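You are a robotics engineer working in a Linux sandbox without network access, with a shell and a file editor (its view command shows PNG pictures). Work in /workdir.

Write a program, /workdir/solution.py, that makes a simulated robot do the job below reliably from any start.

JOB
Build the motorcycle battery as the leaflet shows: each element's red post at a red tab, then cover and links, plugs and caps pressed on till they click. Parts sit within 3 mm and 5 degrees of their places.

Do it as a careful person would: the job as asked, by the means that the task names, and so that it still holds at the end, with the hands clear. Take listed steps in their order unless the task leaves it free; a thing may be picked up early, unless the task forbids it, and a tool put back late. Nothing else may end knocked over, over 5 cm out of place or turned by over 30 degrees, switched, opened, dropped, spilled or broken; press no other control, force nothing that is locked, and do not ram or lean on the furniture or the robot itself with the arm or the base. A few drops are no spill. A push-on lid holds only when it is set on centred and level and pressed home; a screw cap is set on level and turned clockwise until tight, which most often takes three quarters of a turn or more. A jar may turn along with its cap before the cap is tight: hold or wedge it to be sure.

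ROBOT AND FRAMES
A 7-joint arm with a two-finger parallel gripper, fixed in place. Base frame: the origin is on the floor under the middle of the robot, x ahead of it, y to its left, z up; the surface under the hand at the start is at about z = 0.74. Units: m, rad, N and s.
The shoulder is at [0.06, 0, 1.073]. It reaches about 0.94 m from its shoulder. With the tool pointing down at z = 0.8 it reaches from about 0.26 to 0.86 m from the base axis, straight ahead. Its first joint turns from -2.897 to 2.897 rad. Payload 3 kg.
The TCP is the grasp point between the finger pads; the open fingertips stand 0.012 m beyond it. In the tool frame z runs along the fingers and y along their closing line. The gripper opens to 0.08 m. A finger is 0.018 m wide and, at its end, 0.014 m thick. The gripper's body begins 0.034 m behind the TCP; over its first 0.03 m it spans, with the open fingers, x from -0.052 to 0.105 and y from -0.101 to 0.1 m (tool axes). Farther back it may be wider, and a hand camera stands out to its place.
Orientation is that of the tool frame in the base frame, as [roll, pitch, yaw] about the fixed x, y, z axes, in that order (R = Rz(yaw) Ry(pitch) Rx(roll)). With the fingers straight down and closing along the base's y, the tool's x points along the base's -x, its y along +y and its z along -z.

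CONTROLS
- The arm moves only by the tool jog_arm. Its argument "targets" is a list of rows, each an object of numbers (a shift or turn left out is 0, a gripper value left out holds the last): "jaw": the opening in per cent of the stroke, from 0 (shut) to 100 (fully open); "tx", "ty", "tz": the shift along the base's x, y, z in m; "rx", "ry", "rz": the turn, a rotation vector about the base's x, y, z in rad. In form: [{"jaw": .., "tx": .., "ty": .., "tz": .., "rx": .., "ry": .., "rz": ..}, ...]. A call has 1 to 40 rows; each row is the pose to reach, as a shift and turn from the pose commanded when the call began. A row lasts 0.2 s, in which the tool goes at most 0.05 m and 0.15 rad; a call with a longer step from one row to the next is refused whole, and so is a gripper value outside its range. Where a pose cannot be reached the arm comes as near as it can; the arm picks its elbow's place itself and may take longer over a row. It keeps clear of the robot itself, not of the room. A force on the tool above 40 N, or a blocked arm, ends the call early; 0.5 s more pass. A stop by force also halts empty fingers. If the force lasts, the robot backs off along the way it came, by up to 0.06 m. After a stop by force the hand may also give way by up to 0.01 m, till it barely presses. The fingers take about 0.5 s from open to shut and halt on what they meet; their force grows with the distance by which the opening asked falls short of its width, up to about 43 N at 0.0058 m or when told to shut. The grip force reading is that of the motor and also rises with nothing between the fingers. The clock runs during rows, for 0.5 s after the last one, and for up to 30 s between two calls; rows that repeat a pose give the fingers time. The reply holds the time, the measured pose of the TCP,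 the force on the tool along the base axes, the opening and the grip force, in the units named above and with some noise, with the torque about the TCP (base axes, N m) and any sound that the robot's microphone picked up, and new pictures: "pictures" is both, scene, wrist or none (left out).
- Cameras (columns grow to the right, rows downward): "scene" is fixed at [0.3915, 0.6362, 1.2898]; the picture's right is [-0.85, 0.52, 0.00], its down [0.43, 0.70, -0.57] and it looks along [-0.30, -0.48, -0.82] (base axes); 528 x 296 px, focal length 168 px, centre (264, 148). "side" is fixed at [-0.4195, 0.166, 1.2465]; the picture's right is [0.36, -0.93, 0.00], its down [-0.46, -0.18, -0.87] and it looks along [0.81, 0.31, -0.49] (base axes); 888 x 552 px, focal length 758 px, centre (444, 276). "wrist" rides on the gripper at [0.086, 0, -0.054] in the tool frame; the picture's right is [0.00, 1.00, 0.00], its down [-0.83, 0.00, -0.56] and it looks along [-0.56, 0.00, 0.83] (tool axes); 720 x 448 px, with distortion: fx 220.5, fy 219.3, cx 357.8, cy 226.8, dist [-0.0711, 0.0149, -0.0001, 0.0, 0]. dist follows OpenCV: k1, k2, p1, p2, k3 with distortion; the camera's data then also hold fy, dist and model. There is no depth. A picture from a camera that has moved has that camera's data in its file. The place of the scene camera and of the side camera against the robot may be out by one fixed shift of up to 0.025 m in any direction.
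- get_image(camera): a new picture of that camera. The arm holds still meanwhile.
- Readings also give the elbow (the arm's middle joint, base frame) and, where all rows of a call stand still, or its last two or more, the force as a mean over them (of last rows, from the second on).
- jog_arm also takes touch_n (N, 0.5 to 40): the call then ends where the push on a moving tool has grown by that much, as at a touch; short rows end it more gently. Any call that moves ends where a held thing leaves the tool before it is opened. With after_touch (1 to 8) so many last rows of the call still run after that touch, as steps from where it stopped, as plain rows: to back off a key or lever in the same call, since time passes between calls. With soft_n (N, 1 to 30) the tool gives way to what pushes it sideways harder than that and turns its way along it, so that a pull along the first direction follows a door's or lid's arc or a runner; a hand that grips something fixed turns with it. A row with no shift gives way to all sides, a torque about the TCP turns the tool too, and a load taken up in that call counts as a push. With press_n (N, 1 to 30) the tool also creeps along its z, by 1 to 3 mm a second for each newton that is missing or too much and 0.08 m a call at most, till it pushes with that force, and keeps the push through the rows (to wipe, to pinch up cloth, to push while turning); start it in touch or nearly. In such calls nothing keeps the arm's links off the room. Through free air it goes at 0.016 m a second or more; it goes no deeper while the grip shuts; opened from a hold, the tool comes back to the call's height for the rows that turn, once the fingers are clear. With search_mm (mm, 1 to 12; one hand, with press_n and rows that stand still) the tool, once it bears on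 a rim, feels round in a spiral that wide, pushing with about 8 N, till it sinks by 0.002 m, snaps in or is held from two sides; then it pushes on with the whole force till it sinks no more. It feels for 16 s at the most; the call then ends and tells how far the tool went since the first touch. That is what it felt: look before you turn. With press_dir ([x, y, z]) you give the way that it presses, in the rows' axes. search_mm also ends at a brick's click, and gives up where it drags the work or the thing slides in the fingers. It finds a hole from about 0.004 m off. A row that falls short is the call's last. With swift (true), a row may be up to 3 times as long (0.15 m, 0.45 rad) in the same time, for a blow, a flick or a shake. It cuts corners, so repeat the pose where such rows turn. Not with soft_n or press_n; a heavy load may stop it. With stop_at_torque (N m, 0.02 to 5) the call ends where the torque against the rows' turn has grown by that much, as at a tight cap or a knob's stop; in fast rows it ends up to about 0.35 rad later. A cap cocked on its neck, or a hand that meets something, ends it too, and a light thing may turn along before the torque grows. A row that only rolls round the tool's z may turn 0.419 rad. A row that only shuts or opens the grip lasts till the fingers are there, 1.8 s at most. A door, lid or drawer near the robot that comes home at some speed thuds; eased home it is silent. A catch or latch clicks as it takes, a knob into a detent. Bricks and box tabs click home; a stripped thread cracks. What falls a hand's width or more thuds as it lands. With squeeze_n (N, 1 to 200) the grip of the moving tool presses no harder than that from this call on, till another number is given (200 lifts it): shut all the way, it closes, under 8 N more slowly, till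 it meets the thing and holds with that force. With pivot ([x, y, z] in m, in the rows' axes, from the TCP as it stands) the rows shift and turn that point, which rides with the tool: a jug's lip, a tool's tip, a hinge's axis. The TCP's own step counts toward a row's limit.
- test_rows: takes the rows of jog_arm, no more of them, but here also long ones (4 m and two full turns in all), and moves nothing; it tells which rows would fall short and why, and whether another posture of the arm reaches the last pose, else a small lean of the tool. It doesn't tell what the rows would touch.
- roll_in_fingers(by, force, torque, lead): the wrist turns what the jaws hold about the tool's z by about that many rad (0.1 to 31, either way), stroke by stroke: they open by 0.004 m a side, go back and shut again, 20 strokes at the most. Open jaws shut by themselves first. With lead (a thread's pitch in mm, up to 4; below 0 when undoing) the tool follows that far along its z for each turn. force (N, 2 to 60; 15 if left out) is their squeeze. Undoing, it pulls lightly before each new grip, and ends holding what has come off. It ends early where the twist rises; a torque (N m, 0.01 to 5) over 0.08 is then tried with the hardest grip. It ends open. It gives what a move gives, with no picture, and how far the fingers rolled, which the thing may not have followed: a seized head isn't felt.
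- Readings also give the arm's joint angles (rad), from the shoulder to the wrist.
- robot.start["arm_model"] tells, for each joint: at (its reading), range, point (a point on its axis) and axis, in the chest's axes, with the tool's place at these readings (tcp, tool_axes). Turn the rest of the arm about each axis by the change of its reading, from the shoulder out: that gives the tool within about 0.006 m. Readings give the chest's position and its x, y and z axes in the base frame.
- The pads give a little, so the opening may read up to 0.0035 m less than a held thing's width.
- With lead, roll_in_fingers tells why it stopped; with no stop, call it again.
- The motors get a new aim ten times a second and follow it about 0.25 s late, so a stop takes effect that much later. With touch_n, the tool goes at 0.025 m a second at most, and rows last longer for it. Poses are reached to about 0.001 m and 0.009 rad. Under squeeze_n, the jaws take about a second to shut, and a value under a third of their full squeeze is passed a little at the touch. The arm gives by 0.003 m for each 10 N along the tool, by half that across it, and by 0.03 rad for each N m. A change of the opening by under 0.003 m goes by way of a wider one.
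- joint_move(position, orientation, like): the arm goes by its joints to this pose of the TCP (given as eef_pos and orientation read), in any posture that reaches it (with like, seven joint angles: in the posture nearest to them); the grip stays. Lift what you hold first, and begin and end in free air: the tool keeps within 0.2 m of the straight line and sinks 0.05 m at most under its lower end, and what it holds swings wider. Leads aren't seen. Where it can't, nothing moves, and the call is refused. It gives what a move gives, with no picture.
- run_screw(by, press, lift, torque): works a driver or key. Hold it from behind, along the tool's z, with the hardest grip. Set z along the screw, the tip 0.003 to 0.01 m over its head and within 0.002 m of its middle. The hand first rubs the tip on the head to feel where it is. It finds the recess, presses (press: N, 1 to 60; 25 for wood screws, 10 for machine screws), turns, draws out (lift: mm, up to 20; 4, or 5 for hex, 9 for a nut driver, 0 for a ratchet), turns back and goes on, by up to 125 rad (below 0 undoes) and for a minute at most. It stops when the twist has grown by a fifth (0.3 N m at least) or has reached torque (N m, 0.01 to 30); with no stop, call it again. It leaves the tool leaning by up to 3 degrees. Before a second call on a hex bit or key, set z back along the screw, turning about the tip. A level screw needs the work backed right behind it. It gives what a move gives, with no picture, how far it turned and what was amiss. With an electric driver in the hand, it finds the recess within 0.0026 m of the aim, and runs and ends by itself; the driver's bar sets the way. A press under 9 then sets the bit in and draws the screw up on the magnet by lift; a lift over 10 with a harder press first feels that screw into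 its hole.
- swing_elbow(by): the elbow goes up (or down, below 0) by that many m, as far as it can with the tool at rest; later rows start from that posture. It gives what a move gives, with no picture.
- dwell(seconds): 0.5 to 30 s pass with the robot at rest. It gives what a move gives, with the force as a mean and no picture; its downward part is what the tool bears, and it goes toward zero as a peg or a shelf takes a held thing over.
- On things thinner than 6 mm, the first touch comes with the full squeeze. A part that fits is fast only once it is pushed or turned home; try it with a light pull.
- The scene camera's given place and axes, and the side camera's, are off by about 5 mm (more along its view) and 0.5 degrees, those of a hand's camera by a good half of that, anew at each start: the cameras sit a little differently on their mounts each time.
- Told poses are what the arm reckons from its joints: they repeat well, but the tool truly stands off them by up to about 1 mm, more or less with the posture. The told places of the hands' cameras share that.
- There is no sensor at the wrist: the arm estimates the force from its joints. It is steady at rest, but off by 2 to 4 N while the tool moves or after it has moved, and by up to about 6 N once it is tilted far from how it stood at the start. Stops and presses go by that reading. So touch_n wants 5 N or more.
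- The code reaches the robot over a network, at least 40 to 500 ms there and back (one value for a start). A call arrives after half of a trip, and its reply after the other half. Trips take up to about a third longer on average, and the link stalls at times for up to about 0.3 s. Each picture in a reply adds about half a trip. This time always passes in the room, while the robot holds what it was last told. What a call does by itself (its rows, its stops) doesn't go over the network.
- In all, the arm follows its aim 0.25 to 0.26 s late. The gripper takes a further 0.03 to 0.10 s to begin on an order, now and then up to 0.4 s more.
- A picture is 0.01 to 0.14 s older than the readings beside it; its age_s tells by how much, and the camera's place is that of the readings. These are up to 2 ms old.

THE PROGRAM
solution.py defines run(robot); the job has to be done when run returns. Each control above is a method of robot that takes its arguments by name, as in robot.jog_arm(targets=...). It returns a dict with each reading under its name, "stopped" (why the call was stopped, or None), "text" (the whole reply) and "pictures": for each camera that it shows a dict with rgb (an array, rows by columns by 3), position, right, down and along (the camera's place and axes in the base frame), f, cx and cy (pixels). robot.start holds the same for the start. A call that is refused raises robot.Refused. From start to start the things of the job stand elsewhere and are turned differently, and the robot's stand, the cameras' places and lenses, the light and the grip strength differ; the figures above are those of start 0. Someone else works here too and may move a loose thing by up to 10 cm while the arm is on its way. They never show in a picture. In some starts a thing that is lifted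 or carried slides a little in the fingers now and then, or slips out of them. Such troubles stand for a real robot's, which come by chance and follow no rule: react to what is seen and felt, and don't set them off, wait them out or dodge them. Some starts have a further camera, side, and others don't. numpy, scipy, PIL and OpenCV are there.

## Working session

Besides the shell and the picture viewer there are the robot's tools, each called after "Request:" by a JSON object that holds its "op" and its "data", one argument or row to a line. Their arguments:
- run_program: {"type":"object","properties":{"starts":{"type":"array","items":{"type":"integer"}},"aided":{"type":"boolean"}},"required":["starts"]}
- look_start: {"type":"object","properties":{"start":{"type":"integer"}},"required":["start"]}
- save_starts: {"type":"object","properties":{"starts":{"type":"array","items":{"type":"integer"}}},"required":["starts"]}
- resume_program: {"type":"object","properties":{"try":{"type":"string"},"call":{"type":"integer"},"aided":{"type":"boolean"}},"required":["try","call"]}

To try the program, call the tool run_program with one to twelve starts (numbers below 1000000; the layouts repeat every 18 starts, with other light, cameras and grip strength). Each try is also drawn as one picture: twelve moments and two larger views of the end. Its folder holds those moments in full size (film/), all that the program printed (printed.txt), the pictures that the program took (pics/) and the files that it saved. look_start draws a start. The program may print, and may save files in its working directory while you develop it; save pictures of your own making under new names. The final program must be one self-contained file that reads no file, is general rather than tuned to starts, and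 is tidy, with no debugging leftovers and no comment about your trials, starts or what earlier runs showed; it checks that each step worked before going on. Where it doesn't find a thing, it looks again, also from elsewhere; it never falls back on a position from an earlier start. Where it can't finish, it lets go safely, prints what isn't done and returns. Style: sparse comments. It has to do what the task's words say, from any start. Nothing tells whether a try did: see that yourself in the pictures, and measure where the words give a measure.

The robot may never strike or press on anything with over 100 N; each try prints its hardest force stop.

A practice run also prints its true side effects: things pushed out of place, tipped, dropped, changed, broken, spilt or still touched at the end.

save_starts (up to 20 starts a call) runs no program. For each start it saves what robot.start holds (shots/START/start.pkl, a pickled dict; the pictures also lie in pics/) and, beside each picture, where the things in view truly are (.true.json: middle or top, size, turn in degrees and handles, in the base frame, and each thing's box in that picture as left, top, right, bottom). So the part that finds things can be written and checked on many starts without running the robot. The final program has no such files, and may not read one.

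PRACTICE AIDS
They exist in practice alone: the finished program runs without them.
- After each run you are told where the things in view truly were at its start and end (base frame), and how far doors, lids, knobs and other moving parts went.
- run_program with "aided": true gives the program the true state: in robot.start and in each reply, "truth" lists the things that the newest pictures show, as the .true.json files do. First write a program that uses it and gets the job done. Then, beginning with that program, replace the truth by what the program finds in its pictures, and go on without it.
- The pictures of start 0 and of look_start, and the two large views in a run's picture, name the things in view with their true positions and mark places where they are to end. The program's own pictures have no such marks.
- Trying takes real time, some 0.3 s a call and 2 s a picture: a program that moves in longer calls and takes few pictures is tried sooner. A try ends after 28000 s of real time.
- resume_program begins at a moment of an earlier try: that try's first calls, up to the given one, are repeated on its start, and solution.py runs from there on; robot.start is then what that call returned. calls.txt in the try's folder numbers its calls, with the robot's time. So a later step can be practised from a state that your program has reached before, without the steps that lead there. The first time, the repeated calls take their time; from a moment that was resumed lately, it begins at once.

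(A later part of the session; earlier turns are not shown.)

```bash
cd /workdir && cat src/d_world.py
```

```text
# ---------------------------------------------------------------- what stands where

SIGHT_RANGE = 0.4


@dataclass(eq=False)
class Thing:
    kind: Kind
    pose: np.ndarray
    views: list = field(default_factory=list)
    perched: bool = False  # a small part that doesn't lie flat on the table

    @property
    def body(self):
        return self.kind.shape, self.pose

    @property
    def middle(self):
        return carry(self.pose, self.kind.shape.middle)

    def overlaps(self, other):
        if np.linalg.norm(self.middle - other.middle) > self.kind.shape.radius + other.kind.shape.radius:
            return False
        return other.kind.shape.clearance(carry(inverse(other.pose) @ self.pose, self.kind.shape.points)).min() < -4 * MM


def find_case(view):
    """The bench frame, from the pattern of the red tabs on the case; None if the view doesn't show it."""
    tabs = TABS * MM @ [1, 1j]
    spots = view.on_level(view.blobs("red", 4), TABLE + (RIM - 4) * MM)[:, :2] @ [1, 1j]
    guesses = []
    for a, b in itertools.permutations(spots, 2):
        for first in (0, 2) if abs(abs(b - a) - 66 * MM) < 8 * MM else ():
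            expected = a + (tabs - tabs[first]) * (b - a) / abs(b - a)
            nearest = spots[np.abs(expected[:, None] - spots).argmin(1)]
            met = np.abs(nearest - expected) < 14 * MM
            if met.sum() >= 4:
                along = np.sum((nearest[met] - nearest[met].mean()) * np.conj(tabs[met] - tabs[met].mean()))
                along /= abs(along)
                guesses.append((met.sum(), np.mean(nearest[met] - tabs[met] * along), along))
    fits = []
    for _, middle, along in sorted(guesses, key=lambda guess: -guess[0])[:12]:
        along *= np.sign((middle * np.conj(along)).imag)
        guess = pose((middle.real, middle.imag, TABLE), UP * np.angle(along))
        bench, support, count = fit([view], CASE, guess, (8, 8, 3, 0, 0, 3), reaches=(6, 4, 2.5, 1.5))
        if support > 0.55 and count > 250:
            fits.append((support, pose(UP * (TABLE - bench[2, 3])) @ bench))
    return max(fits, key=lambda result: result[0], default=(0, None))[1]


def white_balance(view, bench):
    spots = carry(bench, grid(range(-150, 400, 10), range(-200, 100, 10), [0]) * MM)
    spots = spots[~view.hidden(spots, [(CASE, bench)])]
    return TABLE_COLOUR / np.median(view.sample(view.project(spots)[None])[0], 0)


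def calibrate(views, bench):
    """The camera's true mount and the bench frame, from views of the empty case with the tool turned many ways."""
    mount_spread, bench_spread = in_si((3, 3, 3, 0.4, 0.4, 0.4)), in_si((8, 8, 0, 0, 0, 2))

    def solved(x):
        return nudge(NOMINAL_MOUNT, x[:6] * mount_spread), nudge(bench, x[6:] * bench_spread)

    def scene(x):
        mount, frame = solved(x)
        return [(view.mounted(mount), CASE, frame, []) for view in views]

    x, support, _ = adjust(scene, 12, (12, 9, 6, 4, 3, 2, 1.5, 1.5))
    return (*solved(x), support)


def element_probes():
    """Points on and by an element with their normals, and how much it counts if they look red or bluish."""
    red = np.vstack([grid([-9, 9], [-POST - 5, -POST + 5], [88]), grid([0], [-POST], [96, 102, 108])])
    groups = [(red, 0 * UP, (2, 0)), (red * [1, -1, 1], 0 * UP, (-1, 1)),
              (grid([0], (-POST - 15, -POST + 15, POST - 15, POST + 15), (100, 110)), 0 * UP, (-1, 0)),
              (grid([0], [-42, -12, 0, 12, 42], [82]), UP, (-0.5, 1)), (grid([0], range(-40, 41, 20), [0]), -UP, (-0.5, 1))]
    for side in (-1, 1):
        frame = np.vstack([grid([side * 10], (-46.5, 46.5), range(4, 80, 12)),
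                           grid([side * 10], (-40, -13, 0, 13, 40), (-0.5, 80.5))])
        inside = np.vstack([grid([side * 11.5], (-36, 36), (10, 30, 50, 70)), grid([side * 11.5], (-12, 12), (10, 40, 70))])
        groups += [(grid([0], [side * 46], range(10, 80, 15)), (0, side, 0), (-0.5, 1)),
                   (frame, (side, 0, 0), (0, 1)), (inside, (side, 0, 0), (-1, -2))]
    return [np.vstack([np.broadcast_to(group[i], (len(group[0]), len(group[i]) if i else 3)) for group in groups])
            for i in range(3)]


def evolve(x, score, spreads):
    """A few good ones, bred from the best of many guesses; score(x, coarseness) rates them."""
    random = np.random.default_rng(0)
    x = x[np.argsort(-score(x, 1.15))[:40]]
    for coarseness in np.geomspace(1, 0.15, 8):
        tries = x[:, None] + coarseness * random.normal(size=(len(x), 60, 6)) * spreads
        scores = score(tries.reshape(-1, 6), coarseness).reshape(len(x), -1)
        x = np.take_along_axis(tries, np.argsort(-scores)[:, :6, None], 1).mean(1)
        x = x[np.argsort(-scores.max(1))[:max(6, len(x) * 3 // 4)]]
    return x


def leaning(x):
    """Poses at the origin that are spun by x[:, 2] and then leant by the rotation vectors x[:, :2]."""
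    poses = np.tile(np.eye(4), (len(x), 1, 1))
    poses[:, :3, :3] = (Rotation.from_rotvec(x[:, :3] * [1, 1, 0]) * Rotation.from_rotvec(x[:, :3] * UP)).as_matrix()
    return poses


def fallen_guesses(view, pixel, levels):
    """Poses of an element, in any attitude and resting on one of the levels (mm), whose red post is at a pixel."""
    points, normals, shown = element_probes()
    r, g, b = np.moveaxis(cv2.GaussianBlur(view.rgb, (0, 0), 0.8), -1, 0)
    blue = (b - r) / (r + g + b + 30)
    bluish = np.maximum(cv2.morphologyEx(blue, cv2.MORPH_TOPHAT, np.ones((9, 9))) / 0.02 - 0.4, blue / 0.02 + 2)
    maps = np.clip(np.dstack([view.coloured("red"), bluish]), 0, 1).astype(np.float32)
    maps[..., 1] *= 1 - cv2.dilate(maps[..., 0], np.ones((3, 3)))
    strap = np.array([0, -POST, 95]) * MM
    extremes = np.vstack([ELEMENT.shape.corners[0], ELEMENT.shape.corners[4][24]]) - strap

    def placed(x):
        poses = leaning(x)
        height = np.maximum(x[:, 3], 0) * MM - carry(poses, extremes)[..., 2].min(1)
        poses[:, :3, 3] = view.on_level(pixel + x[:, 4:], TABLE + height[:, None]) - poses[:, :3, :3] @ strap
        return poses

    def score(x, coarseness):
        blur = 0.7 + 2 * coarseness
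        poses, blurred = placed(x), cv2.GaussianBlur(cv2.dilate(maps, np.ones((1 + int(blur),) * 2)), (0, 0), blur)
        probes = carry(poses, points * MM)
        facing = np.sum(unit(view.eye - probes) * (normals @ np.swapaxes(poses[:, :3, :3], 1, 2)), -1)
        column, row = np.moveaxis(np.clip(view.project(probes) + 0.5, 0, view.size - 1).astype(int), -1, 0)
        return np.sum(np.sum(blurred[row, column] * shown, -1) * np.where(normals.any(1), np.clip(4 * facing, 0, 1), 1), 1)

    x = grid(*[np.linspace(-1.8, 1.8, 17)] * 2, np.arange(24) * np.pi / 12, levels, [0], [0])
    return placed(evolve(x[np.linalg.norm(x[:, :2], axis=1) < 1.95], score, [0.12, 0.12, 0.12, 8, 4, 4]))


def fit_large(view, kind, guesses, blockers, reaches):
    """The best fit of an element or the cover from several guesses; a level pose is preferred if it fits as well."""
    def fitted(T):
        shape = FALLEN_ELEMENT if kind is ELEMENT and tilt_of(T) > 25 else kind.shape
        return fit([view], shape, T, (4, 4, 3, 3, 3, 4), blockers, reaches)

    def merit(result):
        return result[1] * min(result[2], 120)

    T, support, count = max(map(fitted, guesses), key=merit)
    if tilt_of(T) > 4 and 0.35 < support < 0.9:
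        # The many straight edges of a fallen part can hold the fit a little off its true pose.
        fits = [fitted(pose(way * 3 * MM) @ T) for way in np.vstack([np.eye(3), -np.eye(3)])]
        T, support, count = max(fits + [(T, support, count)], key=merit)
    if tilt_of(T) < (50 if kind is ELEMENT else 4):
        levels = TABLE + np.array([0, 5] if kind is ELEMENT else [0]) * MM
        z, top = levels[np.abs(levels - T[2, 3]).argmin()], 0.8 * kind.shape.hull.max(0) * UP
        z = T[2, 3] if T[2, 3] > z + 5 * MM and tilt_of(T) < 4 else z
        level = pose(view.on_level(view.project(carry(T, top)), z + top[2]) - top) @ turn("z", bearing(T[:3, 0]))
        upright = fit([view], kind.shape, level, (3, 3, 0, 0, 0, 2), blockers)
        if upright[1] > support - 0.1:
            return upright
    return T, support, count


class World:
    """The bench with its fixtures, the loose parts on it and the parts that are built in."""

    def __init__(self, bench, views):
        self.bench, self.case, self.cover = bench, bench, None
        self.loose, self.built, self.holes = [], [], []
        self.unmapped = 30 * MM  # the height that things not yet seen may reach
        self.upset = False  # whether parts may have fallen
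        self.fixtures = [(CASE, bench), (NEST, bench), (NEXT_STATION, bench)]
        self.front_edge, self.tape = self.find_front_edge(views[0]), self.find_tape(views)
        self.find_fixture(views, LEAFLET, range(-300, 400, 12), range(120, 340, 4), np.arange(-30, 31, 1.5))
        strip = self.find_fixture(views, STRIP, range(-200, 400, 4), range(-220, -80, 3), (-3, 0, 3))
        if strip is not None:
            self.holes = [strip @ shift(x, 0, STRIP_TOP - 8.7) for x in STRIP_HOLES]

    def find_front_edge(self, view):
        ys = np.arange(-400, -160, 2)
        pixels = view.project(carry(self.bench, grid(ys, np.arange(-100, 300, 10), [0])[:, [1, 0, 2]] * MM))
        pixels = pixels.reshape(len(ys), -1, 2)
        level = cue_level("yellow", view.sample(pixels)) - cue_level("yellow", TABLE_COLOUR)
        other = np.mean(view.inside(pixels) & (np.abs(level) > 0.3), 1) > 0.5
        return ys[other].max(initial=ys[0])

    def find_tape(self, views):
        """The x of the yellow line that runs across the bench."""
        xs, ys = np.arange(300, 540, 2), np.arange(-220, 100, 10)
        points = carry(self.bench, grid(xs, ys, [0]) * MM)
        yellow = np.zeros(len(points))
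        for view in views:
            column, row = np.clip(view.project(points) + 0.5, 0, view.size - 1).astype(int).T
            yellow += view.coloured("yellow")[row, column] & ~view.hidden(points, self.fixtures[:2])
        yellow = np.convolve(yellow.reshape(len(xs), -1).sum(1), np.ones(7), "same")
        return xs[yellow.argmax()] if yellow.max() > 50 else np.inf

    def find_fixture(self, views, shape, xs, ys, yaws):
        poses = np.repeat([self.bench @ turn("z", yaw) for yaw in yaws], len(xs) * len(ys), 0)
        poses[:, :3, 3] = np.tile(carry(self.bench, grid(xs, ys, [0]) * MM), (len(yaws), 1))
        guess = sweep(views, shape, poses, self.fixtures)
        T, support, _ = fit(views, shape, guess, (8, 8, 0, 0, 0, 2), self.fixtures, (6, 4, 2.5, 2))
        self.debug = getattr(self, "debug", []) + [(inverse(self.bench) @ T, support)]
        if support < 0.3:
            return None
        self.fixtures.append((shape, T))
        return T

    def bodies(self, but=()):
        return self.fixtures + [thing.body for thing in self.loose + self.built if thing not in but]

    def blockers(self, but=None):
        """All bodies but the small parts on the table."""
        things = self.built + [thing for thing in self.loose if thing.perched or not thing.kind.cue]
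        return self.fixtures + [thing.body for thing in things if thing is not but]

    def over_case(self, point, margin=10):
        return CASE.clearance(carry(inverse(self.case), point[None]) * [1, 1, 0])[0] < margin * MM

    def of_kind(self, kind):
        return [thing for thing in self.loose if thing.kind is kind]

    def on_bench(self, points, beyond=0):
        x, y, _ = np.moveaxis(carry(inverse(self.bench), points) / MM, -1, 0)
        return (x > -430 - beyond) & (x < 540) & (y > self.front_edge + 4 - beyond) & (y < 400)

    def observe(self, view, held=()):
        """Bring the loose parts up to date with what the view shows."""
        self.follow_large(view, list(held))
        for thing in [thing for thing in self.loose if thing.perched]:
            self.follow_perched(view, thing)
        for kind in SMALL_KINDS:
            self.follow_small(view, kind, self.blockers() + list(held))

    def follow_large(self, view, held):
        for thing in self.of_kind(ELEMENT) + self.of_kind(COVER):
            if np.linalg.norm(thing.middle - view.eye) < SIGHT_RANGE:
                # One picture tells little of how far off a fallen part is.
                ray = unit(thing.middle - thing.views[0].eye) * MM if thing.views and tilt_of(thing.pose) > 4 else 0 * UP
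                guesses = [pose(ray * depth) @ thing.pose for depth in (range(-15, 20, 5) if ray.any() else [0])]
                T, support, count = fit_large(view, thing.kind, guesses, self.blockers(thing) + held, (4, 2.5, 1.5))
                if count > 100 and support > 0.6:
                    thing.pose, thing.views = T, [view]
                    self.note_pocket(thing)
                elif count > 80 and support < 0.5:
                    self.loose.remove(thing)
        for kind, guesses, needed in self.large_guesses(view, held):
            T, support, count = fit_large(view, kind, guesses, self.blockers() + held, (8, 6, 4, 2.5, 1.5))
            new = Thing(kind, T, [view])
            known = [old for old in self.loose + self.built if old.kind is kind]
            if support > needed and count > 120 and all(np.linalg.norm(new.middle - old.middle) > 20 * MM for old in known):
                self.loose = [t for t in self.loose if kind.shape.clearance(carry(inverse(T), t.middle)) > 3 * MM] + [new]
                self.note_pocket(new)

    def note_pocket(self, thing):
        """An element that stands level, just above the table, shows where a pocket of the rack is."""
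        T = thing.pose
        if thing.kind is ELEMENT and T[2, 2] > 0.9999 and abs(T[2, 3] - TABLE - 5 * MM) < MM:
            others = [(shape, P) for shape, P in self.fixtures if shape is not POCKET or distance(T, P) > 30 * MM]
            self.fixtures = others + [(POCKET, T)]

    def missing(self, kind):
        return kind.count > sum(thing.kind is kind for thing in self.loose + self.built)

    def large_guesses(self, view, held):
        """Poses of the cover and of elements that would account for red and blue patches not yet explained."""
        def unexplained(pixels, height):
            spots = view.on_level(pixels, TABLE + height * MM)
            spots = spots[self.on_bench(spots, 50) & (np.linalg.norm(spots - view.eye, axis=1) < SIGHT_RANGE + 0.15)]
            return spots[~view.hidden(spots, self.blockers() + held, 5 * MM)]

        for height in (15, 35, RIM + 20) if self.upset else [15]:
            for red, blue in itertools.product(*(unexplained(view.blobs(cue, 20), height) for cue in ("red", "blue"))):
                if self.missing(COVER) and abs(np.linalg.norm(blue - red) - 165 * MM) < 10 * MM:
                    yield COVER, [pose((red + blue) / 2) @ turn("z", bearing(blue - red)) @ shift(0, POST, -15)], 0.55
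        for pixel in view.blobs("red", 120)[:, None]:
            for strap in unexplained(pixel, 97) if self.missing(ELEMENT) else ():
                yaws = bearing(self.bench[:3, 0]) + np.arange(4) * 90
                yield ELEMENT, [pose(strap) @ turn("z", yaw) @ shift(0, POST, -92) for yaw in yaws], 0.65
        if not (self.upset and self.missing(ELEMENT)):
            return
        red = [(RED_TABS, self.case)] + [(RED_POST, thing.pose) if thing.kind is ELEMENT else thing.body
                                         for thing in self.loose + self.built if thing.kind in (ELEMENT, COVER, RED_CAP)]
        for pixel in view.blobs("red", 40, but=red + held):
            levels = [10, 40] if len(unexplained(pixel[None], 40)) else []
            if any(self.over_case(view.on_level(pixel, TABLE + height * MM), 40) for height in (130, 170, 210)):
                levels += [RIM - 40, RIM + 5]
            if levels and self.missing(ELEMENT):
                yield ELEMENT, fallen_guesses(view, pixel, levels), 0.62

    def colour_mask(self, view, cue, blockers):
        """1 where the view shows the colour on the table, -1 where it doesn't, 0 where it can't tell."""
        height, beyond = (0, 0) if cue == "grey" else (STRIP_TOP + 3, 30)
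        if height not in view.masks:
            view.masks[height] = table_in_sight(view, blockers, height, lambda points: self.on_bench(points, beyond) & (
                np.linalg.norm(points - view.eye, axis=1) < SIGHT_RANGE + 0.05))
        mask = np.where(view.coloured(cue), 1, -1).astype(np.float32) * view.masks[height]
        if cue == "yellow":
            pixels = np.argwhere(mask > 0)
            x = carry(inverse(self.bench), view.on_level(pixels[:, ::-1], TABLE))[:, 0] / MM
            mask[tuple(pixels[np.abs(x - self.tape) < 11].T)] = 0
        if cue == "grey":
            mask[(mask < 0) & (cv2.dilate(view.coloured("yellow").astype(np.uint8), np.ones((5, 5))) > 0)] = -0.3
        return mask

    def follow_small(self, view, kind, blockers):
        mask = view.masks[kind.cue] = self.colour_mask(view, kind.cue, blockers)
        known, seen = [thing for thing in self.of_kind(kind) if not thing.perched], []
        left = mask.copy()
        patches = cv2.morphologyEx((mask > 0).astype(np.uint8), cv2.MORPH_CLOSE, np.ones((5, 5)))
        _, labels, stats, _ = cv2.connectedComponentsWithStats(patches)
        for label in np.flatnonzero(stats[:, cv2.CC_STAT_AREA] >= 50)[1:]:
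            for _ in range(6):
                pixels = np.argwhere((labels == label) & (left > 0))[:, ::-1]
                thing = self.recognise(view, kind, left, pixels, blockers) if len(pixels) >= 50 else None
                if thing is None or any(np.linalg.norm(thing.middle - other.middle) < 15 * MM for other in seen):
                    break
                seen.append(thing)
                template, low = view.silhouette(*thing.body, bores=False)
                left[window(np.abs(template), -low, view.size) > 0] = 0
        for thing in known:
            replaced = any(np.linalg.norm(thing.middle - new.middle) < 15 * MM for new in seen)
            if replaced or self.match(view, *thing.body, left) < -0.4:
                self.loose.remove(thing)
        self.loose = [old for old in self.loose
                      if old.perched or not old.kind.cue or not any(old.overlaps(new) for new in seen)] + seen

    def match(self, view, shape, T, mask):
        """From 1, where the view shows just this silhouette, through 0, where it can't tell, to -1."""
        if not view.inside(view.project(carry(T, shape.middle))):
            return 0.0
        template, low = view.silhouette(shape, T)
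        return likeness(window(mask, low, template.shape[::-1]), template)[0, 0]

    def best_rest(self, view, kind, rests, mask, pixel, slack):
        """The rest pose and place, within slack pixels of one pixel, whose silhouette fits the mask best."""
        middle = kind.shape.middle
        height = TABLE + carry(rests[0], middle)[2]
        spot = pose(np.r_[view.on_level(pixel, height)[:2], TABLE])
        best = -np.inf, None, None
        for rest in rests:
            template, low = view.silhouette(kind.shape, spot @ rest)
            scores = likeness(window(mask, low - slack, np.array(template.shape[::-1]) + 2 * slack), template)
            if scores.max() > best[0]:
                best = scores.max(), rest, pixel + np.unravel_index(scores.argmax(), scores.shape)[::-1] - slack
        score, rest, pixel = best
        return score, pose(np.r_[view.on_level(pixel, height)[:2], TABLE]) @ rest, pixel

    def recognise(self, view, kind, mask, pixels, blockers):
        """The part that accounts best for some of the pixels of a patch, if there is one."""
        own = np.minimum(mask, 0)
        own[pixels[:, 1], pixels[:, 0]] = 1
        slack = np.ptp(pixels, axis=0) // 2 + 2
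        pixel = (pixels.min(0) + pixels.max(0)) / 2
        if slack.max() > 100:
            return None
        score, T, pixel = self.best_rest(view, kind, kind.rests[0][::2], own, pixel, slack)
        if score < 0.05 or np.linalg.norm(T[:3, 3] - view.eye) > SIGHT_RANGE:
            return None
        guesses = [self.best_rest(view, kind, rests, own, pixel, 6)[1] for rests in kind.rests]
        if kind is PLUG:
            guesses += [hole for hole in self.holes if distance(hole, guesses[0]) < 15 * MM]
        nearby = [thing for thing in self.of_kind(kind) if not thing.perched and distance(thing.pose, T) < 35 * MM]
        earlier = list(dict.fromkeys(old for thing in nearby for old in thing.views))
        options = []
        for rank, guess in enumerate(guesses):
            yaw = 8 if rank == 2 or kind is LINK else 0
            T, support, _ = fit([view], kind.shape, guess, (2, 2, 0, 0, 0, yaw), blockers, (3, 2, 1.5))
            scores = [self.match(old, kind.shape, T, old.masks[kind.cue]) for old in earlier]
            score = self.match(view, kind.shape, T, view.masks[kind.cue])
            merit = score + 0.5 * support + (np.mean(np.maximum(scores, 0)) if scores else 0) + (0.1, 0, 0, 0.1)[rank]
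            if score > 0.2 and support > 0.4 and score + support > 0.95:
                options.append((merit, T, [old for old, s in zip(earlier, scores) if s > 0.3], (rank, score, support)))
        if not options:
            return None
        _, T, views, dbg = max(options, key=lambda option: option[0])
        thing = Thing(kind, T, views[:2] + views[2:][-1:] + [view])
        thing.debug = dbg, [(o[3][0], round(o[0], 2)) for o in options]
        return thing

    # ------------------------------------------------------------ small parts that have fallen onto something

    def clearance(self, points):
        gaps = [shape.clearance(carry(inverse(T), points)) for shape, T in self.bodies()]
        return np.min(gaps + [points[..., 2] - TABLE], 0)

    def strange_colour(self, view, kind):
        """1 where the view shows a kind's colour, -1 where it doesn't, 0 where known things account for it."""
        known = [thing.body for thing in self.loose + self.built if thing.kind is kind]
        known += [(shape, T) for shape, T in self.fixtures if shape in (LEAFLET, NEXT_STATION)]
        if kind is RED_CAP:
            known += [(RED_TABS, self.case)]
        if kind in (RED_CAP, LINK):
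            known += [(POST_TIP, thing.pose @ shift(y=POST if kind is LINK else -POST))
                      for thing in self.built if thing.kind is ELEMENT]
        if kind in (RED_CAP, BLUE_CAP) and self.cover:
            known += [(TERMINAL_MARK, self.cover.pose @ shift(CELLS[0 if kind is RED_CAP else -1]))]
        mask = np.where(view.coloured("lead" if kind is LINK else kind.cue), 1, -1).astype(np.float32)
        pixels = np.argwhere(mask > 0)
        points = view.on_level(pixels[:, ::-1], TABLE)
        on_tape = np.abs(carry(inverse(self.bench), points)[:, 0] / MM - self.tape) < 11
        mask[tuple(pixels[view.hidden(points, known, 1.2 * MM) | on_tape & (kind is PLUG)].T)] = 0
        return mask

    def strange_spots(self, view, kind):
        """Where the view shows patches of a kind's colour that nothing known accounts for, the largest first."""
        patches = cv2.morphologyEx((self.strange_colour(view, kind) > 0).astype(np.uint8), cv2.MORPH_OPEN, np.ones((4, 4)))
        _, _, stats, middles = cv2.connectedComponentsWithStats(patches)
        spots = []
        for area, pixel in zip(stats[1:, cv2.CC_STAT_AREA], middles[1:]):
            ray = view.on_level(pixel, TABLE + np.arange(150, 0, -3)[:, None] * MM)
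            spot = ray[np.argmax(self.clearance(ray) < 10 * MM)]
            reach = np.linalg.norm(spot - view.eye)
            area *= (reach / view.focal[0] / MM) ** 2
            if area > 120 and reach < SIGHT_RANGE and self.on_bench(spot, 10):
                spots.append((area, spot))
        return [spot for _, spot in sorted(spots, key=lambda patch: -patch[0])]

    def examine(self, kind, views, spot):
        """Take note of the part that several views show near a spot, in whatever attitude it is."""
        before = self.loose
        self.loose = [thing for thing in before if thing.kind is not kind or np.linalg.norm(thing.middle - spot) > 22 * MM]
        step, half = 2.5 * MM, 20
        voxels = spot + step * grid(*[range(-half, half + 1)] * 3)
        evidence = np.zeros(len(voxels))
        for view in views:
            column, row = np.clip(view.project(voxels) + 0.5, 0, view.size - 1).astype(int).T
            shown = self.strange_colour(view, kind)[row, column]
            evidence += np.where(shown < 0, 2, 1) * shown * ~view.hidden(voxels, self.bodies(), -MM) / len(views)
        evidence = np.where(self.clearance(voxels) < -1.5 * MM, -1, np.maximum(evidence, -1)).reshape([2 * half + 1] * 3)

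        def placed(x):
            poses = leaning(x)
            poses[:, :3, 3] = spot + x[:, 3:] * MM
            return poses

        def score(x, coarseness):
            cells = (carry(placed(x), kind.filling[::3]) - spot) / step + half
            return map_coordinates(gaussian_filter(evidence, 0.4 + coarseness), np.moveaxis(cells, -1, 0), order=1).mean(1)

        middle = (voxels[gaussian_filter(evidence, 2.5).argmax()] - spot) / MM
        x = grid(*[np.linspace(-3, 3, 17)] * 2, np.arange(0, np.pi, 0.35) if kind is LINK else [0], *middle[:, None])
        x = evolve(x[np.linalg.norm(x[:, :2], axis=1) < 3.2], score, [0.2, 0.2, 0.2, 3, 3, 3])
        guesses = [T @ turn("x", roll) @ pose(-kind.shape.middle) for T in placed(x[:3]) for roll in (0, 180)]
        fits = [fit(views, kind.shape, T, (2, 2, 2, 8, 8, 8), self.bodies(), (4, 3, 2, 1.5)) for T in guesses]
        T, support, count = max(fits, key=lambda result: result[1])
        self.debug = support, count, score(x[:1], 0)[0], [round(f[1], 2) for f in fits]
        on_table = carry(T, kind.shape.hull)[:, 2].min() < TABLE + 2 * MM and abs((tilt_of(T) + 45) % 90 - 45) < 8
        if support < 0.55 or count < 60 or on_table and len(before) > len(self.loose):
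            self.loose = before
        else:
            self.loose.append(Thing(kind, T, views, not on_table))

    def follow_perched(self, view, thing):
        T, support, count = fit([view], *thing.body, (1, 1, 0.5, 2, 2, 2), self.blockers(thing))
        if count > 30 and support > 0.5:
            thing.pose, thing.views = T, [view]
        elif count > 50 and support < 0.25 and np.linalg.norm(thing.middle - view.eye) < 0.25:
            self.loose.remove(thing)

    def doubtful_spots(self, kind, around):
        """Where parts near a place were seen so close to other things that they may be lying on them."""
        things = [thing for thing in self.of_kind(kind) if np.linalg.norm((thing.middle - around)[:2]) < 70 * MM]
        return [thing.middle for thing in things if not thing.perched and any(
            shape.clearance(carry(inverse(T), thing.middle[None]))[0] < 30 * MM for shape, T in self.blockers())]
```

```bash
cd /workdir && cat src/e_arm.py src/f_plan.py
```

```text
# ---------------------------------------------------------------- the arm

SHOULDER = np.array([0.06, 0.0, 1.073])
MIDDLE_ROLL = 45


def tool_pose(reply):
    return pose(reply["eef_pos"], Rotation.from_euler("xyz", reply["orientation"]).as_rotvec())


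def attitude(T):
    """A tool pose as position, lean and heading; the heading lies within the range of the last joint."""
    lean = unit(np.cross(-UP, T[:3, 2])) * np.arccos(np.clip(-T[2, 2], -1, 1))
    middle = bearing(T[:3, 3] - SHOULDER) + MIDDLE_ROLL
    heading = (bearing((pose(rotvec=-lean) @ T)[:3, 0]) - middle) % 360 - 180 + middle
    return np.r_[T[:3, 3], lean, np.radians(heading)]


def between(A, B, stride=40 * MM, swing=0.13):
    """Tool poses from A (left out) to B, with a short first and last step."""
    a, b = attitude(A), attitude(B)
    length = max(np.linalg.norm(b[:3] - a[:3]) / stride, (np.linalg.norm(b[3:6] - a[3:6]) + abs(b[6] - a[6])) / swing)
    steps = np.r_[0.5, np.ones(max(0, int(np.ceil(length)) - 1)), 0.5] if length > 0.5 else np.ones(1)
    ways = a + np.outer(np.cumsum(steps) / steps.sum(), b - a)
    return [pose(way[:3], way[3:6]) @ pointing(np.degrees(way[6])) for way in ways]


class Arm:
    def __init__(self, robot):
        self.robot, self.clicked = robot, 0
        self.note(robot.start)

    def note(self, reply):
        self.reply, self.pose, self.width = reply, tool_pose(reply), reply["width"]
        self.clicked += self.heard("snap") - self.heard("pop")

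    def rows(self, poses):
        rows, turned = [], np.zeros(3)
        for T in poses:
            short = rotvec(T @ inverse(self.pose))
            turned = min(short, short - 2 * np.pi * unit(short), key=lambda way: np.linalg.norm(way - turned))
            move = np.r_[T[:3, 3] - self.pose[:3, 3], turned]
            rows.append(dict(zip(("tx", "ty", "tz", "rx", "ry", "rz"), move.tolist())))
        return rows

    def send(self, poses, opening=None, **options):
        jaw = {} if opening is None else {"jaw": float(np.clip(100 * opening / WIDE_OPEN, 0, 100))}
        try:
            self.note(self.robot.jog_arm(targets=[{**row, **jaw} for row in self.rows(poses)], **options))
        except self.robot.Refused as refusal:
            raise Trouble(f"a move was refused: {refusal}") from refusal

    def move(self, *goals, stride=40 * MM, opening=None, look=False):
        """Go through free air by way of the goals, resting a moment at each."""
        for _ in range(25):
            start = self.pose
            legs = [between(A, B, stride) + [B] for A, B in zip((start, *goals), goals)]
            poses = list(itertools.takewhile(lambda T: angle_between(start, T) < 160, itertools.chain(*legs)))[:40]
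            ends = np.cumsum([len(leg) for leg in legs])
            self.send(poses, opening, **({"pictures": "wrist"} if look and len(poses) == ends[-1] else {}))
            if self.reply["stopped"]:
                raise Trouble(self.reply["stopped"])
            misses = [distance(T, self.pose) / MM + 2 * angle_between(T, self.pose) for T in poses]
            goals = goals[np.sum(ends <= (len(poses) if misses[-1] < 14 else np.argmin(misses))):]
            if not goals:
                return
            # At the end of a joint, the arm may get further with each call, as it shifts its elbow.
            if distance(start, self.pose) < 2 * MM and angle_between(start, self.pose) < 2:
                break
        raise Trouble("the arm fell short")

    def settle(self, goal, opening=None):
        """Go straight across and then straight down to a pose close by, to within a fraction of a mm."""
        self.move(pose(UP * max(0, self.pose[2, 3] - goal[2, 3])) @ goal, goal, stride=20 * MM, opening=opening)
        for _ in range(2):
            if np.linalg.norm((self.pose - goal)[:2, 3]) > 0.6 * MM or angle_between(self.pose, goal) > 0.7:
                self.move(goal)

    def lower(self, depth, force, stride, up=UP):
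        """Go down until a touch; tells whether there was one."""
        floor = self.pose[2, 3] - depth
        while self.pose[2, 3] > floor + stride:
            left = self.pose[2, 3] - floor
            drops = np.minimum(stride * np.arange(1, 1 + min(40, int(np.ceil(left / stride)))), left)
            self.send([pose(-up * drop) @ self.pose for drop in drops], touch_n=force)
            if self.reply["stopped"] or drops[-1] == left:
                break
        return bool(self.reply["stopped"])

    def grip(self, opening, **options):
        self.send([self.pose] * 3, opening, **options)

    def heard(self, sound):
        return str(self.reply.get("heard", "")).count(sound)

    def can_reach(self, *goals):
        poses, last = [], self.pose
        for goal in goals:
            poses, last = poses + between(last, goal, 0.2, 0.7), goal
        return "every row is in reach" in self.robot.test_rows(targets=self.rows(poses))["text"]


# ---------------------------------------------------------------- choosing grasps

MARGINS = np.array([1.5, 3, 5, 8, 12]) * MM
CROWDING = (np.inf, 2, 1, 0.6, 0.3)
REGRASP_COST, LAST_RESORT = 6, 45
ARM_RADIUS = 0.055


def posture(tools):
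    """About where the arm is for each tool pose: the middles of balls that fill its wrist and forearm, the wrist's
    own first, and how far the last joint is from its middle."""
    x, y, z, tcp = np.moveaxis(tools[:, :3], -1, 0)
    flange = tcp - 0.2064 * z
    forearm = unit(unit((flange - SHOULDER) * [1, 1, 0]) - 0.4 * UP)
    offset = unit(forearm - z * np.sum(forearm * z, 1, keepdims=True))
    roll = np.degrees(np.arctan2(-np.sum(offset * y, 1), -np.sum(offset * x, 1)))
    wrist, left = flange - 0.088 * offset, np.cross(offset, z)
    balls = [wrist - back * forearm + aside * left for back, aside in ((0, 0), (0, 0.085), (0.08, 0.07), (0.2, 0))]
    return np.stack(balls + [flange, flange + 0.035 * left], 1), (roll - MIDDLE_ROLL + 180) % 360 - 180


def righting(fallen, tool, slip, share):
    """The poses of a fallen element and of the tool on its posts, a share of the way to where the element is upright.

    The pads bear little torque, so the element is kept on its foot. The posts work out of the fingers as they turn in
    them, so the tool turns along, but for the slip (degrees).
    """
    foot = carry(fallen, ELEMENT.shape.corners[0][:4])
    hinge = pose(foot[foot[:, 2] < foot[:, 2].min() + 3 * MM].mean(0))
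    swing = unit(np.cross(fallen[:3, 2], UP)) * np.radians(tilt_of(fallen))
    element = hinge @ pose(rotvec=share * swing) @ inverse(hinge) @ fallen
    return element, element @ shift(z=101 - 3 * share) @ turn("y", share * slip) @ shift(z=-101) @ inverse(fallen) @ tool


class Terrain:
    """Height maps of the bench, grown sideways by each of the margins. A pose that clears them can rise straight up."""

    LOW, SIZE = np.array([-650, -520]), np.array([1400, 970])

    def __init__(self, world, *but):
        self.back = inverse(world.bench)
        self.heights = np.zeros((len(MARGINS), *self.SIZE), np.float32)
        for heights, margin in zip(self.heights, MARGINS):
            heights[:, :int(world.front_edge - margin / MM - self.LOW[1])] = -0.1
        for shape, T in world.bodies(but):
            for (normals, offsets, _), corners in zip(shape.solids, shape.corners):
                self.add(self.back @ T, normals, offsets, corners)
        coarse = self.heights[0].reshape(self.SIZE[0] // 10, 10, -1).max(1).reshape(self.SIZE[0] // 10, -1, 10).max(2)
        ball = ARM_RADIUS ** 2 - np.sum((grid(range(-5, 6), range(-5, 6)) * 10 * MM) ** 2, 1).reshape(11, 11)
        self.under_arm = grey_dilation(coarse, footprint=ball > 0, structure=np.sqrt(np.abs(ball)))

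    def add(self, T, normals, offsets, corners):
        normals = normals @ T[:3, :3].T
        offsets = offsets + normals @ T[:3, 3]
        corners = carry(T, corners)[:, :2] / MM - self.LOW
        x0, y0 = np.clip(corners.min(0) - 17, 0, self.SIZE - 1).astype(int)
        x1, y1 = np.clip(corners.max(0) + 19, 1, self.SIZE).astype(int)
        cells = (grid(range(x0, x1), range(y0, y1)) + self.LOW) * MM
        rise = np.where(np.abs(normals[:, 2]) < 1e-3, 1e-3, normals[:, 2])[:, None]
        planes = ((offsets[:, None] - normals[:, :2] @ cells.T) / rise).astype(np.float32)
        up = rise[:, 0] > 0
        for heights, margin in zip(self.heights, MARGINS):
            grown = planes + (margin * np.linalg.norm(normals[:, :2], axis=1, keepdims=True) / rise).astype(np.float32)
            top = grown[up].min(0)
            top = np.where(top >= grown[~up].max(0), top, -1).reshape(x1 - x0, y1 - y0)
            np.maximum(heights[x0:x1, y0:y1], top, out=heights[x0:x1, y0:y1])

    def locate(self, placed):
        """The map cells under points of the bench frame."""
        return [np.clip(placed[..., i] / MM + (0.5 - int(self.LOW[i])), 0, self.SIZE[i] - 1).astype(np.int32)
                for i in (0, 1)]

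    def gaps(self, poses, points, levels):
        """For each of the height maps, how far points that ride with each pose are above it."""
        placed = carry((self.back @ poses).astype(np.float32), points.astype(np.float32))
        x, y = self.locate(placed)
        cells = x * int(self.SIZE[1]) + y
        return (placed[..., 2] - heights.take(cells) for heights in levels)

    def headroom(self, tools):
        """How far the wrist and forearm stay above everything."""
        balls = carry(self.back, posture(tools)[0])
        x, y = self.locate(balls)
        return np.min(balls[..., 2] - self.under_arm[x // 10, y // 10], 1)

    def crowding(self, tools, shut, opened):
        """A cost for how near the hand and arm come to things; infinite where they would touch."""
        points, tips = hand_points(shut, opened)
        headroom = self.headroom(tools)
        cost = np.where(headroom > 8 * MM, (np.maximum(35 * MM - headroom, 0) / (12 * MM)) ** 2, np.inf)
        for gap, margin, penalty in zip(self.gaps(tools, points, self.heights), MARGINS, CROWDING):
            cost[np.any(gap < np.where(tips, 0.7 * MM, margin + 2 * MM).astype(np.float32), 1)] += penalty
        return cost

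    def lift(self, tools, load, floor=0.0):
        """How far each tool pose has to rise for the arm, the open hand and its load to pass well over everything."""
        tools, points = np.array(tools), np.vstack([hand_points(0, WIDE_OPEN)[0], load])
        gap, = self.gaps(tools, points, [np.maximum(self.heights[-1], floor)])
        return np.maximum(10 * MM - gap.min(1), 35 * MM - self.headroom(tools))

    def buries(self, thing):
        """Whether something lies on the thing."""
        points = thing.kind.shape.points
        points = points[carry(thing.pose, points)[:, 2] > max(thing.middle[2], TABLE + 22 * MM)]
        return np.sum(next(self.gaps(thing.pose[None], points, self.heights[:1])) < -12 * MM) > 20

    def is_bare(self, x, y, radius):
        x0, y0 = np.array([x, y]).astype(int) - radius - self.LOW
        return self.heights[0, x0:x0 + 2 * radius, y0:y0 + 2 * radius].max() <= 0


@dataclass
class Move:
    """One step of a part toward its seat; pick and place are tool poses.

    The way is "seat", "stopover" (to be grasped anew), "righting" (of a fallen element), "haul" (drawn along under
    the fingertips) or "pinch" (taken anyhow, to get it into the open).
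    """
    cost: float
    way: str
    thing: Thing
    width: float
    pick: np.ndarray
    place: np.ndarray
    slip: float = 0.0


class Planner:
    def __init__(self, world, arm):
        self.world, self.arm = world, arm
        self.unreachable, self.failed = [], []

    def strain(self, tools):
        """A cost for how near the arm comes to its limits, infinite beyond them, and for poses that have failed."""
        balls, roll = posture(tools)
        wrist = balls[:, 0] - SHOULDER
        stretch, beside = np.linalg.norm(wrist, axis=1), np.linalg.norm(wrist[:, :2], axis=1)
        cost = (np.maximum(stretch - 0.66, 0) / 0.03) ** 2 + (roll / 150) ** 4 + (np.maximum(0.3 - beside, 0) / 0.05) ** 2
        cost[(stretch > 0.714) | (beside < 0.2) | (np.abs(roll) > 155)] = np.inf
        for poses, degrees, radius, penalty in ((self.unreachable, 9, 12, np.inf), (self.failed, 18, 25, 2)):
            for T in poses:
                alike = np.sum(tools[:, :3, :3] * T[:3, :3], (1, 2)) > 1 + 2 * np.cos(np.radians(degrees))
                cost[alike & (np.linalg.norm(tools[:, :3, 3] - T[:3, 3], axis=1) < radius * MM)] += penalty
        return cost

    def confirm(self, tool):
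        """Ask the robot whether it reaches a pose from above, and remember if it doesn't."""
        if self.arm.can_reach(shift(z=80) @ tool, tool):
            return True
        self.unreachable.append(tool)
        return False

    def effort(self, tools, terrain, shut, opened):
        cost = (np.degrees(np.arccos(np.clip(-tools[:, 2, 2], -1, 1))) / 22) ** 2 + self.strain(tools)
        usable = np.isfinite(cost)
        if usable.any():
            cost[usable] += terrain.crowding(tools[usable], shut, opened)
        return cost

    def options(self, kind, T, terrain, opening, wanted=True, steepest=56, stay=False):
        """For each grasp, the best tool pose on a part at T and its cost."""
        grasps, widths, _ = kind.grasps
        tools = (T @ np.array([turn("z", spin) for spin in kind.spins]))[None] @ grasps[:, None]
        level = np.abs(tools[..., 2, 1]) < (0.09 if kind.cue else 0.6)
        usable = (-tools[..., 2, 2] > np.cos(np.radians(steepest))) & level & np.reshape(wanted, (-1, 1))
        cost = np.full(usable.shape, np.inf)
        for width in set(widths):
            chosen = usable & (widths == width)[:, None]
            cost[chosen] = self.effort(tools[chosen], terrain, width, width + opening)
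        if stay:
            cost += 0.1 * (3 - np.sum(tools[..., :3, :3] * self.arm.pose[:3, :3], (-2, -1)))
        best = np.arange(len(cost)), cost.argmin(1)
        return cost[best], tools[best]

    def bare_spots(self, terrain, inset):
        """A few free places on the table, at a distance from its front edge."""
        y = self.world.front_edge + inset
        bare = [x for x in range(-360, 400, 20) if terrain.is_bare(x, y, 38)]
        return [self.world.bench @ shift(x, y) for x in bare[::max(1, len(bare) // 5)]]

    def detours(self, things, terrains, seating):
        """For each small part, the best move to a stopover from which a new grasp gets it further."""
        kind, everything = things[0].kind, Terrain(self.world)
        grasps, widths, holding = kind.grasps
        upright, lying = kind.rests[0][::4], kind.rests[2][::2]
        rows = [(30, upright), (60, lying)] + [(inset, upright) for inset in (80, 140) if kind is LINK]
        leavings, retaking = [], []
        for inset, rests in rows:
            for spot, rest in itertools.product(self.bare_spots(everything, inset), rests):
                leavings.append(self.options(kind, spot @ rest, everything, OPEN_TO_TAKE))
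                retaking.append(leavings[-1][0])
                # A link that is let go on one long edge drops onto its base.
                for roll in (-25, 25) if kind is LINK and rests is upright else ():
                    tipped = spot @ rest @ shift(z=3.6) @ turn("x", roll)
                    cost, tools = self.options(kind, tipped, everything, OPEN_TO_TAKE)
                    leavings.append((cost + 1, tools))
                    retaking.append(retaking[-1])
        if not leavings:
            return
        leaving, retaking = np.array([cost for cost, _ in leavings]) + holding + REGRASP_COST, np.array(retaking)
        rest_of_way = holding + seating
        for _ in range(3):
            onward = np.min(retaking + rest_of_way, 1, keepdims=True)
            rest_of_way = np.minimum(rest_of_way, np.min(leaving + onward, 0))
        for thing, terrain in zip(things, terrains):
            taking, picks = self.options(kind, thing.pose, terrain, OPEN_TO_TAKE, stay=True)
            total = taking + leaving + onward
            s, g = np.unravel_index(total.argmin(), total.shape)
            yield Move(total[s, g], "stopover", thing, widths[g], picks[g], leavings[s][1][g])

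    def rightings(self, thing, terrain):
        """Moves that stand a fallen element up. One that leans goes first, before it loses what it leans on."""
        grasps, widths, holding = ELEMENT.grasps
        angles = np.degrees(np.arctan2(grasps[:, 0, 2], -grasps[:, 2, 2]))
        taking, picks = self.options(ELEMENT, thing.pose, terrain, OPEN_TO_TAKE)
        total = taking + holding + 25 * terrain.buries(thing) + (-15 if tilt_of(thing.pose) < 60 else 0)
        for g in np.flatnonzero(np.isfinite(total)):
            for slip in {angles[g] - np.clip(angles[g], -lean, lean) for lean in (0, 20, 35, 50)}:
                way = np.array([righting(thing.pose, picks[g], slip, share)[1] for share in (0.25, 0.5, 0.75, 1)])
                cost = total[g] + (slip / 15) ** 2 + self.effort(way, terrain, widths[g], widths[g]).mean()
                yield Move(cost, "righting", thing, widths[g], picks[g], way[-1], slip)

    def hauls(self, things, terrains, seating):
        """Moves that draw a large part to where it is easier to take; at a cost, it may push small parts ahead."""
        for thing, terrain in zip(things, terrains):
            kind = thing.kind
            spots = [carry(thing.pose, point * MM) for point, normal in kind.flats if (thing.pose[2, :3] @ normal) > 0.9]
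            presses = np.array([pose(spot) @ pointing(heading, tilt) @ shift(-9 * np.sign(tilt), 0, -12) for spot in spots
                                for heading, tilt in grid(range(0, 360, 15), range(-40, 45, 5))]).reshape(-1, 4, 4)
            cost = self.effort(presses, terrain, 0, 0)
            if not np.isfinite(cost).any():
                continue
            press, inward = presses[cost.argmin()], unit((SHOULDER - thing.middle) * [1, 1, 0])
            skin, ridge = np.vstack([kind.shape.hull, kind.shape.points[::2]]), (2 if kind is COVER else 9) * MM
            small = [other for other in self.world.loose if other.kind.cue]
            slip = np.maximum(np.degrees(np.arccos(-kind.grasps[0][:, 2, 2])) - 40, 0)
            rest_of_way = kind.grasps[2] + (seating if kind is COVER else 8 + (slip / 15) ** 2)
            for ground, extra in ((terrain, 0), (Terrain(self.world, thing, *small), 18)):
                for swing in range(-75, 90, 15) if kind is COVER else range(-180, 180, 30):
                    way = carry(turn("z", swing), inward)
                    steps = np.array([pose(way * far * MM) for far in range(10, 110, 10)])
                    gap = next(ground.gaps(steps @ thing.pose, skin, ground.heights[1:2])).min(1)
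                    free = (gap > -ridge) & np.isfinite(self.effort(steps @ press, ground, 0, 0))
                    for step in steps[1:np.cumprod(free).sum()][::-3]:
                        taking = self.options(kind, step @ thing.pose, terrain, OPEN_TO_TAKE)[0]
                        onward = min(np.min(taking + rest_of_way), 70 - 100 * step[:3, 3] @ inward)
                        pushing = extra * (1 + 10 * np.linalg.norm(step[:3, 3]))
                        yield Move(onward + REGRASP_COST + pushing, "haul", thing, 0, press, step @ press)

    def pinches(self, things, terrains):
        """Moves that take a small part from any side, which turns it in the fingers, and put it on a bare spot."""
        spots = [spot for inset in (60, 140) for spot in self.bare_spots(Terrain(self.world), inset)]
        for thing, terrain in zip(things, terrains) if spots else ():
            hull = carry(thing.pose, thing.kind.shape.hull) - thing.middle
            for heading in range(0, 360, 15):
                along, across, _ = carry(turn("z", -heading), hull).T
                width, reach = 4 * np.ceil(np.ptp(across) / MM / 4), np.ptp(along) / MM / 4
                base = pose(thing.middle + UP * hull[:, 2].min()) @ turn("z", heading)
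                ways = grid((0, -reach, reach), np.arange(2, np.ptp(hull[:, 2]) / MM - 6, 3), range(-45, 50, 5))
                picks = np.array([base @ shift(x, 0, z + 9 * np.sin(np.radians(abs(tilt)))) @ pointing(0, tilt)
                                  @ shift(z=-12) for x, z, tilt in ways])
                cost = self.effort(picks, terrain, width, width + OPEN_TO_TAKE) + np.abs(ways[:, :2]) @ [0.4, 0.3]
                pick = picks[cost.argmin()]
                places = np.array([spot @ turn("z", yaw) @ inverse(base) @ pick
                                   for spot in spots for yaw in range(0, 360, 45)])
                leaving = self.effort(places, terrain, width, width + OPEN_TO_TAKE)
                yield Move(LAST_RESORT + cost.min() + leaving.min(), "pinch", thing, width, pick, places[leaving.argmin()])

    def cheapest(self, things, seat):
        """The best move toward the seat for any of the things."""
        kind = things[0].kind
        _, widths, holding = kind.grasps
        in_the_way = [thing for thing in things if self.world.over_case(thing.middle)]
        seating, places = self.options(kind, seat, Terrain(self.world, *in_the_way), OPEN_TO_LEAVE, steepest=kind.lean)
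        terrains = [Terrain(self.world, thing) for thing in things]
        moves = []
        for thing, terrain in zip(things, terrains):
            taking, picks = self.options(kind, thing.pose, terrain, OPEN_TO_TAKE, np.isfinite(seating), stay=True)
            total = taking + holding + seating
            g = total.argmin()
            if kind is ELEMENT and tilt_of(thing.pose) > 8:
                total[g] = np.inf
                moves += self.rightings(thing, terrain)
            moves.append(Move(total[g], "seat", thing, widths[g], picks[g], places[g]))
        if min(move.cost for move in moves) > seating.min() + REGRASP_COST + (14 if kind is ELEMENT else 3):
            moves += (self.detours if kind.cue else self.hauls)(things, terrains, seating)
        if min(move.cost for move in moves) > LAST_RESORT and np.isfinite(seating.min()) and kind.cue:
            moves += self.pinches(things, terrains)
        return min(moves, key=lambda move: move.cost)

    def plan(self, things, seat):
        """The best move that the arm can reach, if there is one. What has fallen onto the battery goes first."""
        for group in ([thing for thing in things if self.world.over_case(thing.middle)], things):
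            for _ in range(10 if group else 0):
                move = self.cheapest(group, seat)
                if not np.isfinite(move.cost):
                    break
                if self.confirm(move.pick) and self.confirm(move.place):
                    return move
        return None

    def free_pocket(self, grip):
        """A rest pose in the rack, or else on the table, for an element that has this pose in the hand."""
        world, terrain = self.world, Terrain(self.world)
        pockets = [T @ turn("z", yaw) for shape, T in world.fixtures if shape is POCKET for yaw in (0, 180)]
        spots = [world.bench @ shift(x, y) @ turn("z", yaw)
                 for x, y, yaw in grid(range(-380, 400, 30), range(-190, 170, 30), range(0, 360, 90))]
        rests, footprint = np.array(pockets + spots), grid(range(-12, 13, 6), range(-44, 45, 4), [0]) * MM
        on_table = np.arange(len(rests)) >= len(pockets)
        tight, roomy = terrain.gaps(rests, footprint, terrain.heights[::4])
        free = np.abs(np.where(on_table[:, None], roomy, tight)).max(1) < MM
        cost = np.full(len(rests), np.inf)
        cost[free] = self.effort(rests[free] @ inverse(grip), terrain, 61, 73) + 8 * on_table[free]
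        cost += [distance(T, self.arm.pose) / 0.1 for T in rests]
        if not np.isfinite(cost).any():
            raise Trouble("there is no place to stand the element")
        return rests[cost.argmin()]

    def vantage(self, point, mount, heading, slant):
        """A tool pose from which the camera sees a point from near above or aslant, looking about along a bench heading."""
        terrain = Terrain(self.world)
        choices = grid(range(-180, 180, 15), (-25, -15, -5, 5, 15, 25))
        heading = heading + bearing(self.world.bench[:3, 0])
        behind = pose(-carry(mount, (0.17 if slant else 0.23) * UP))
        tools = np.array([pose(point) @ pointing(heading + swing, tilt) @ behind for swing, tilt in choices])
        tools[:, 2, 3] += np.maximum(terrain.lift(tools, np.zeros((0, 3)), self.world.unmapped), 0)
        cost = self.strain(tools) + (choices[:, 0] / 45) ** 2 + ((choices[:, 1] - (15 if slant else -25)) / 30) ** 2
        if slant:
            sight_lines = point + np.linspace(0.2, 1, 17)[:, None, None] * ((tools @ mount)[:, :3, 3] - point)
            cost += 8 * np.any(self.world.clearance(sight_lines) < 3 * MM, 0)
        for tool in tools[np.argsort(cost)[:min(8, np.isfinite(cost).sum())]]:
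            if self.arm.can_reach(tool):
                return tool
        raise Trouble("no place to look from is in reach")
```

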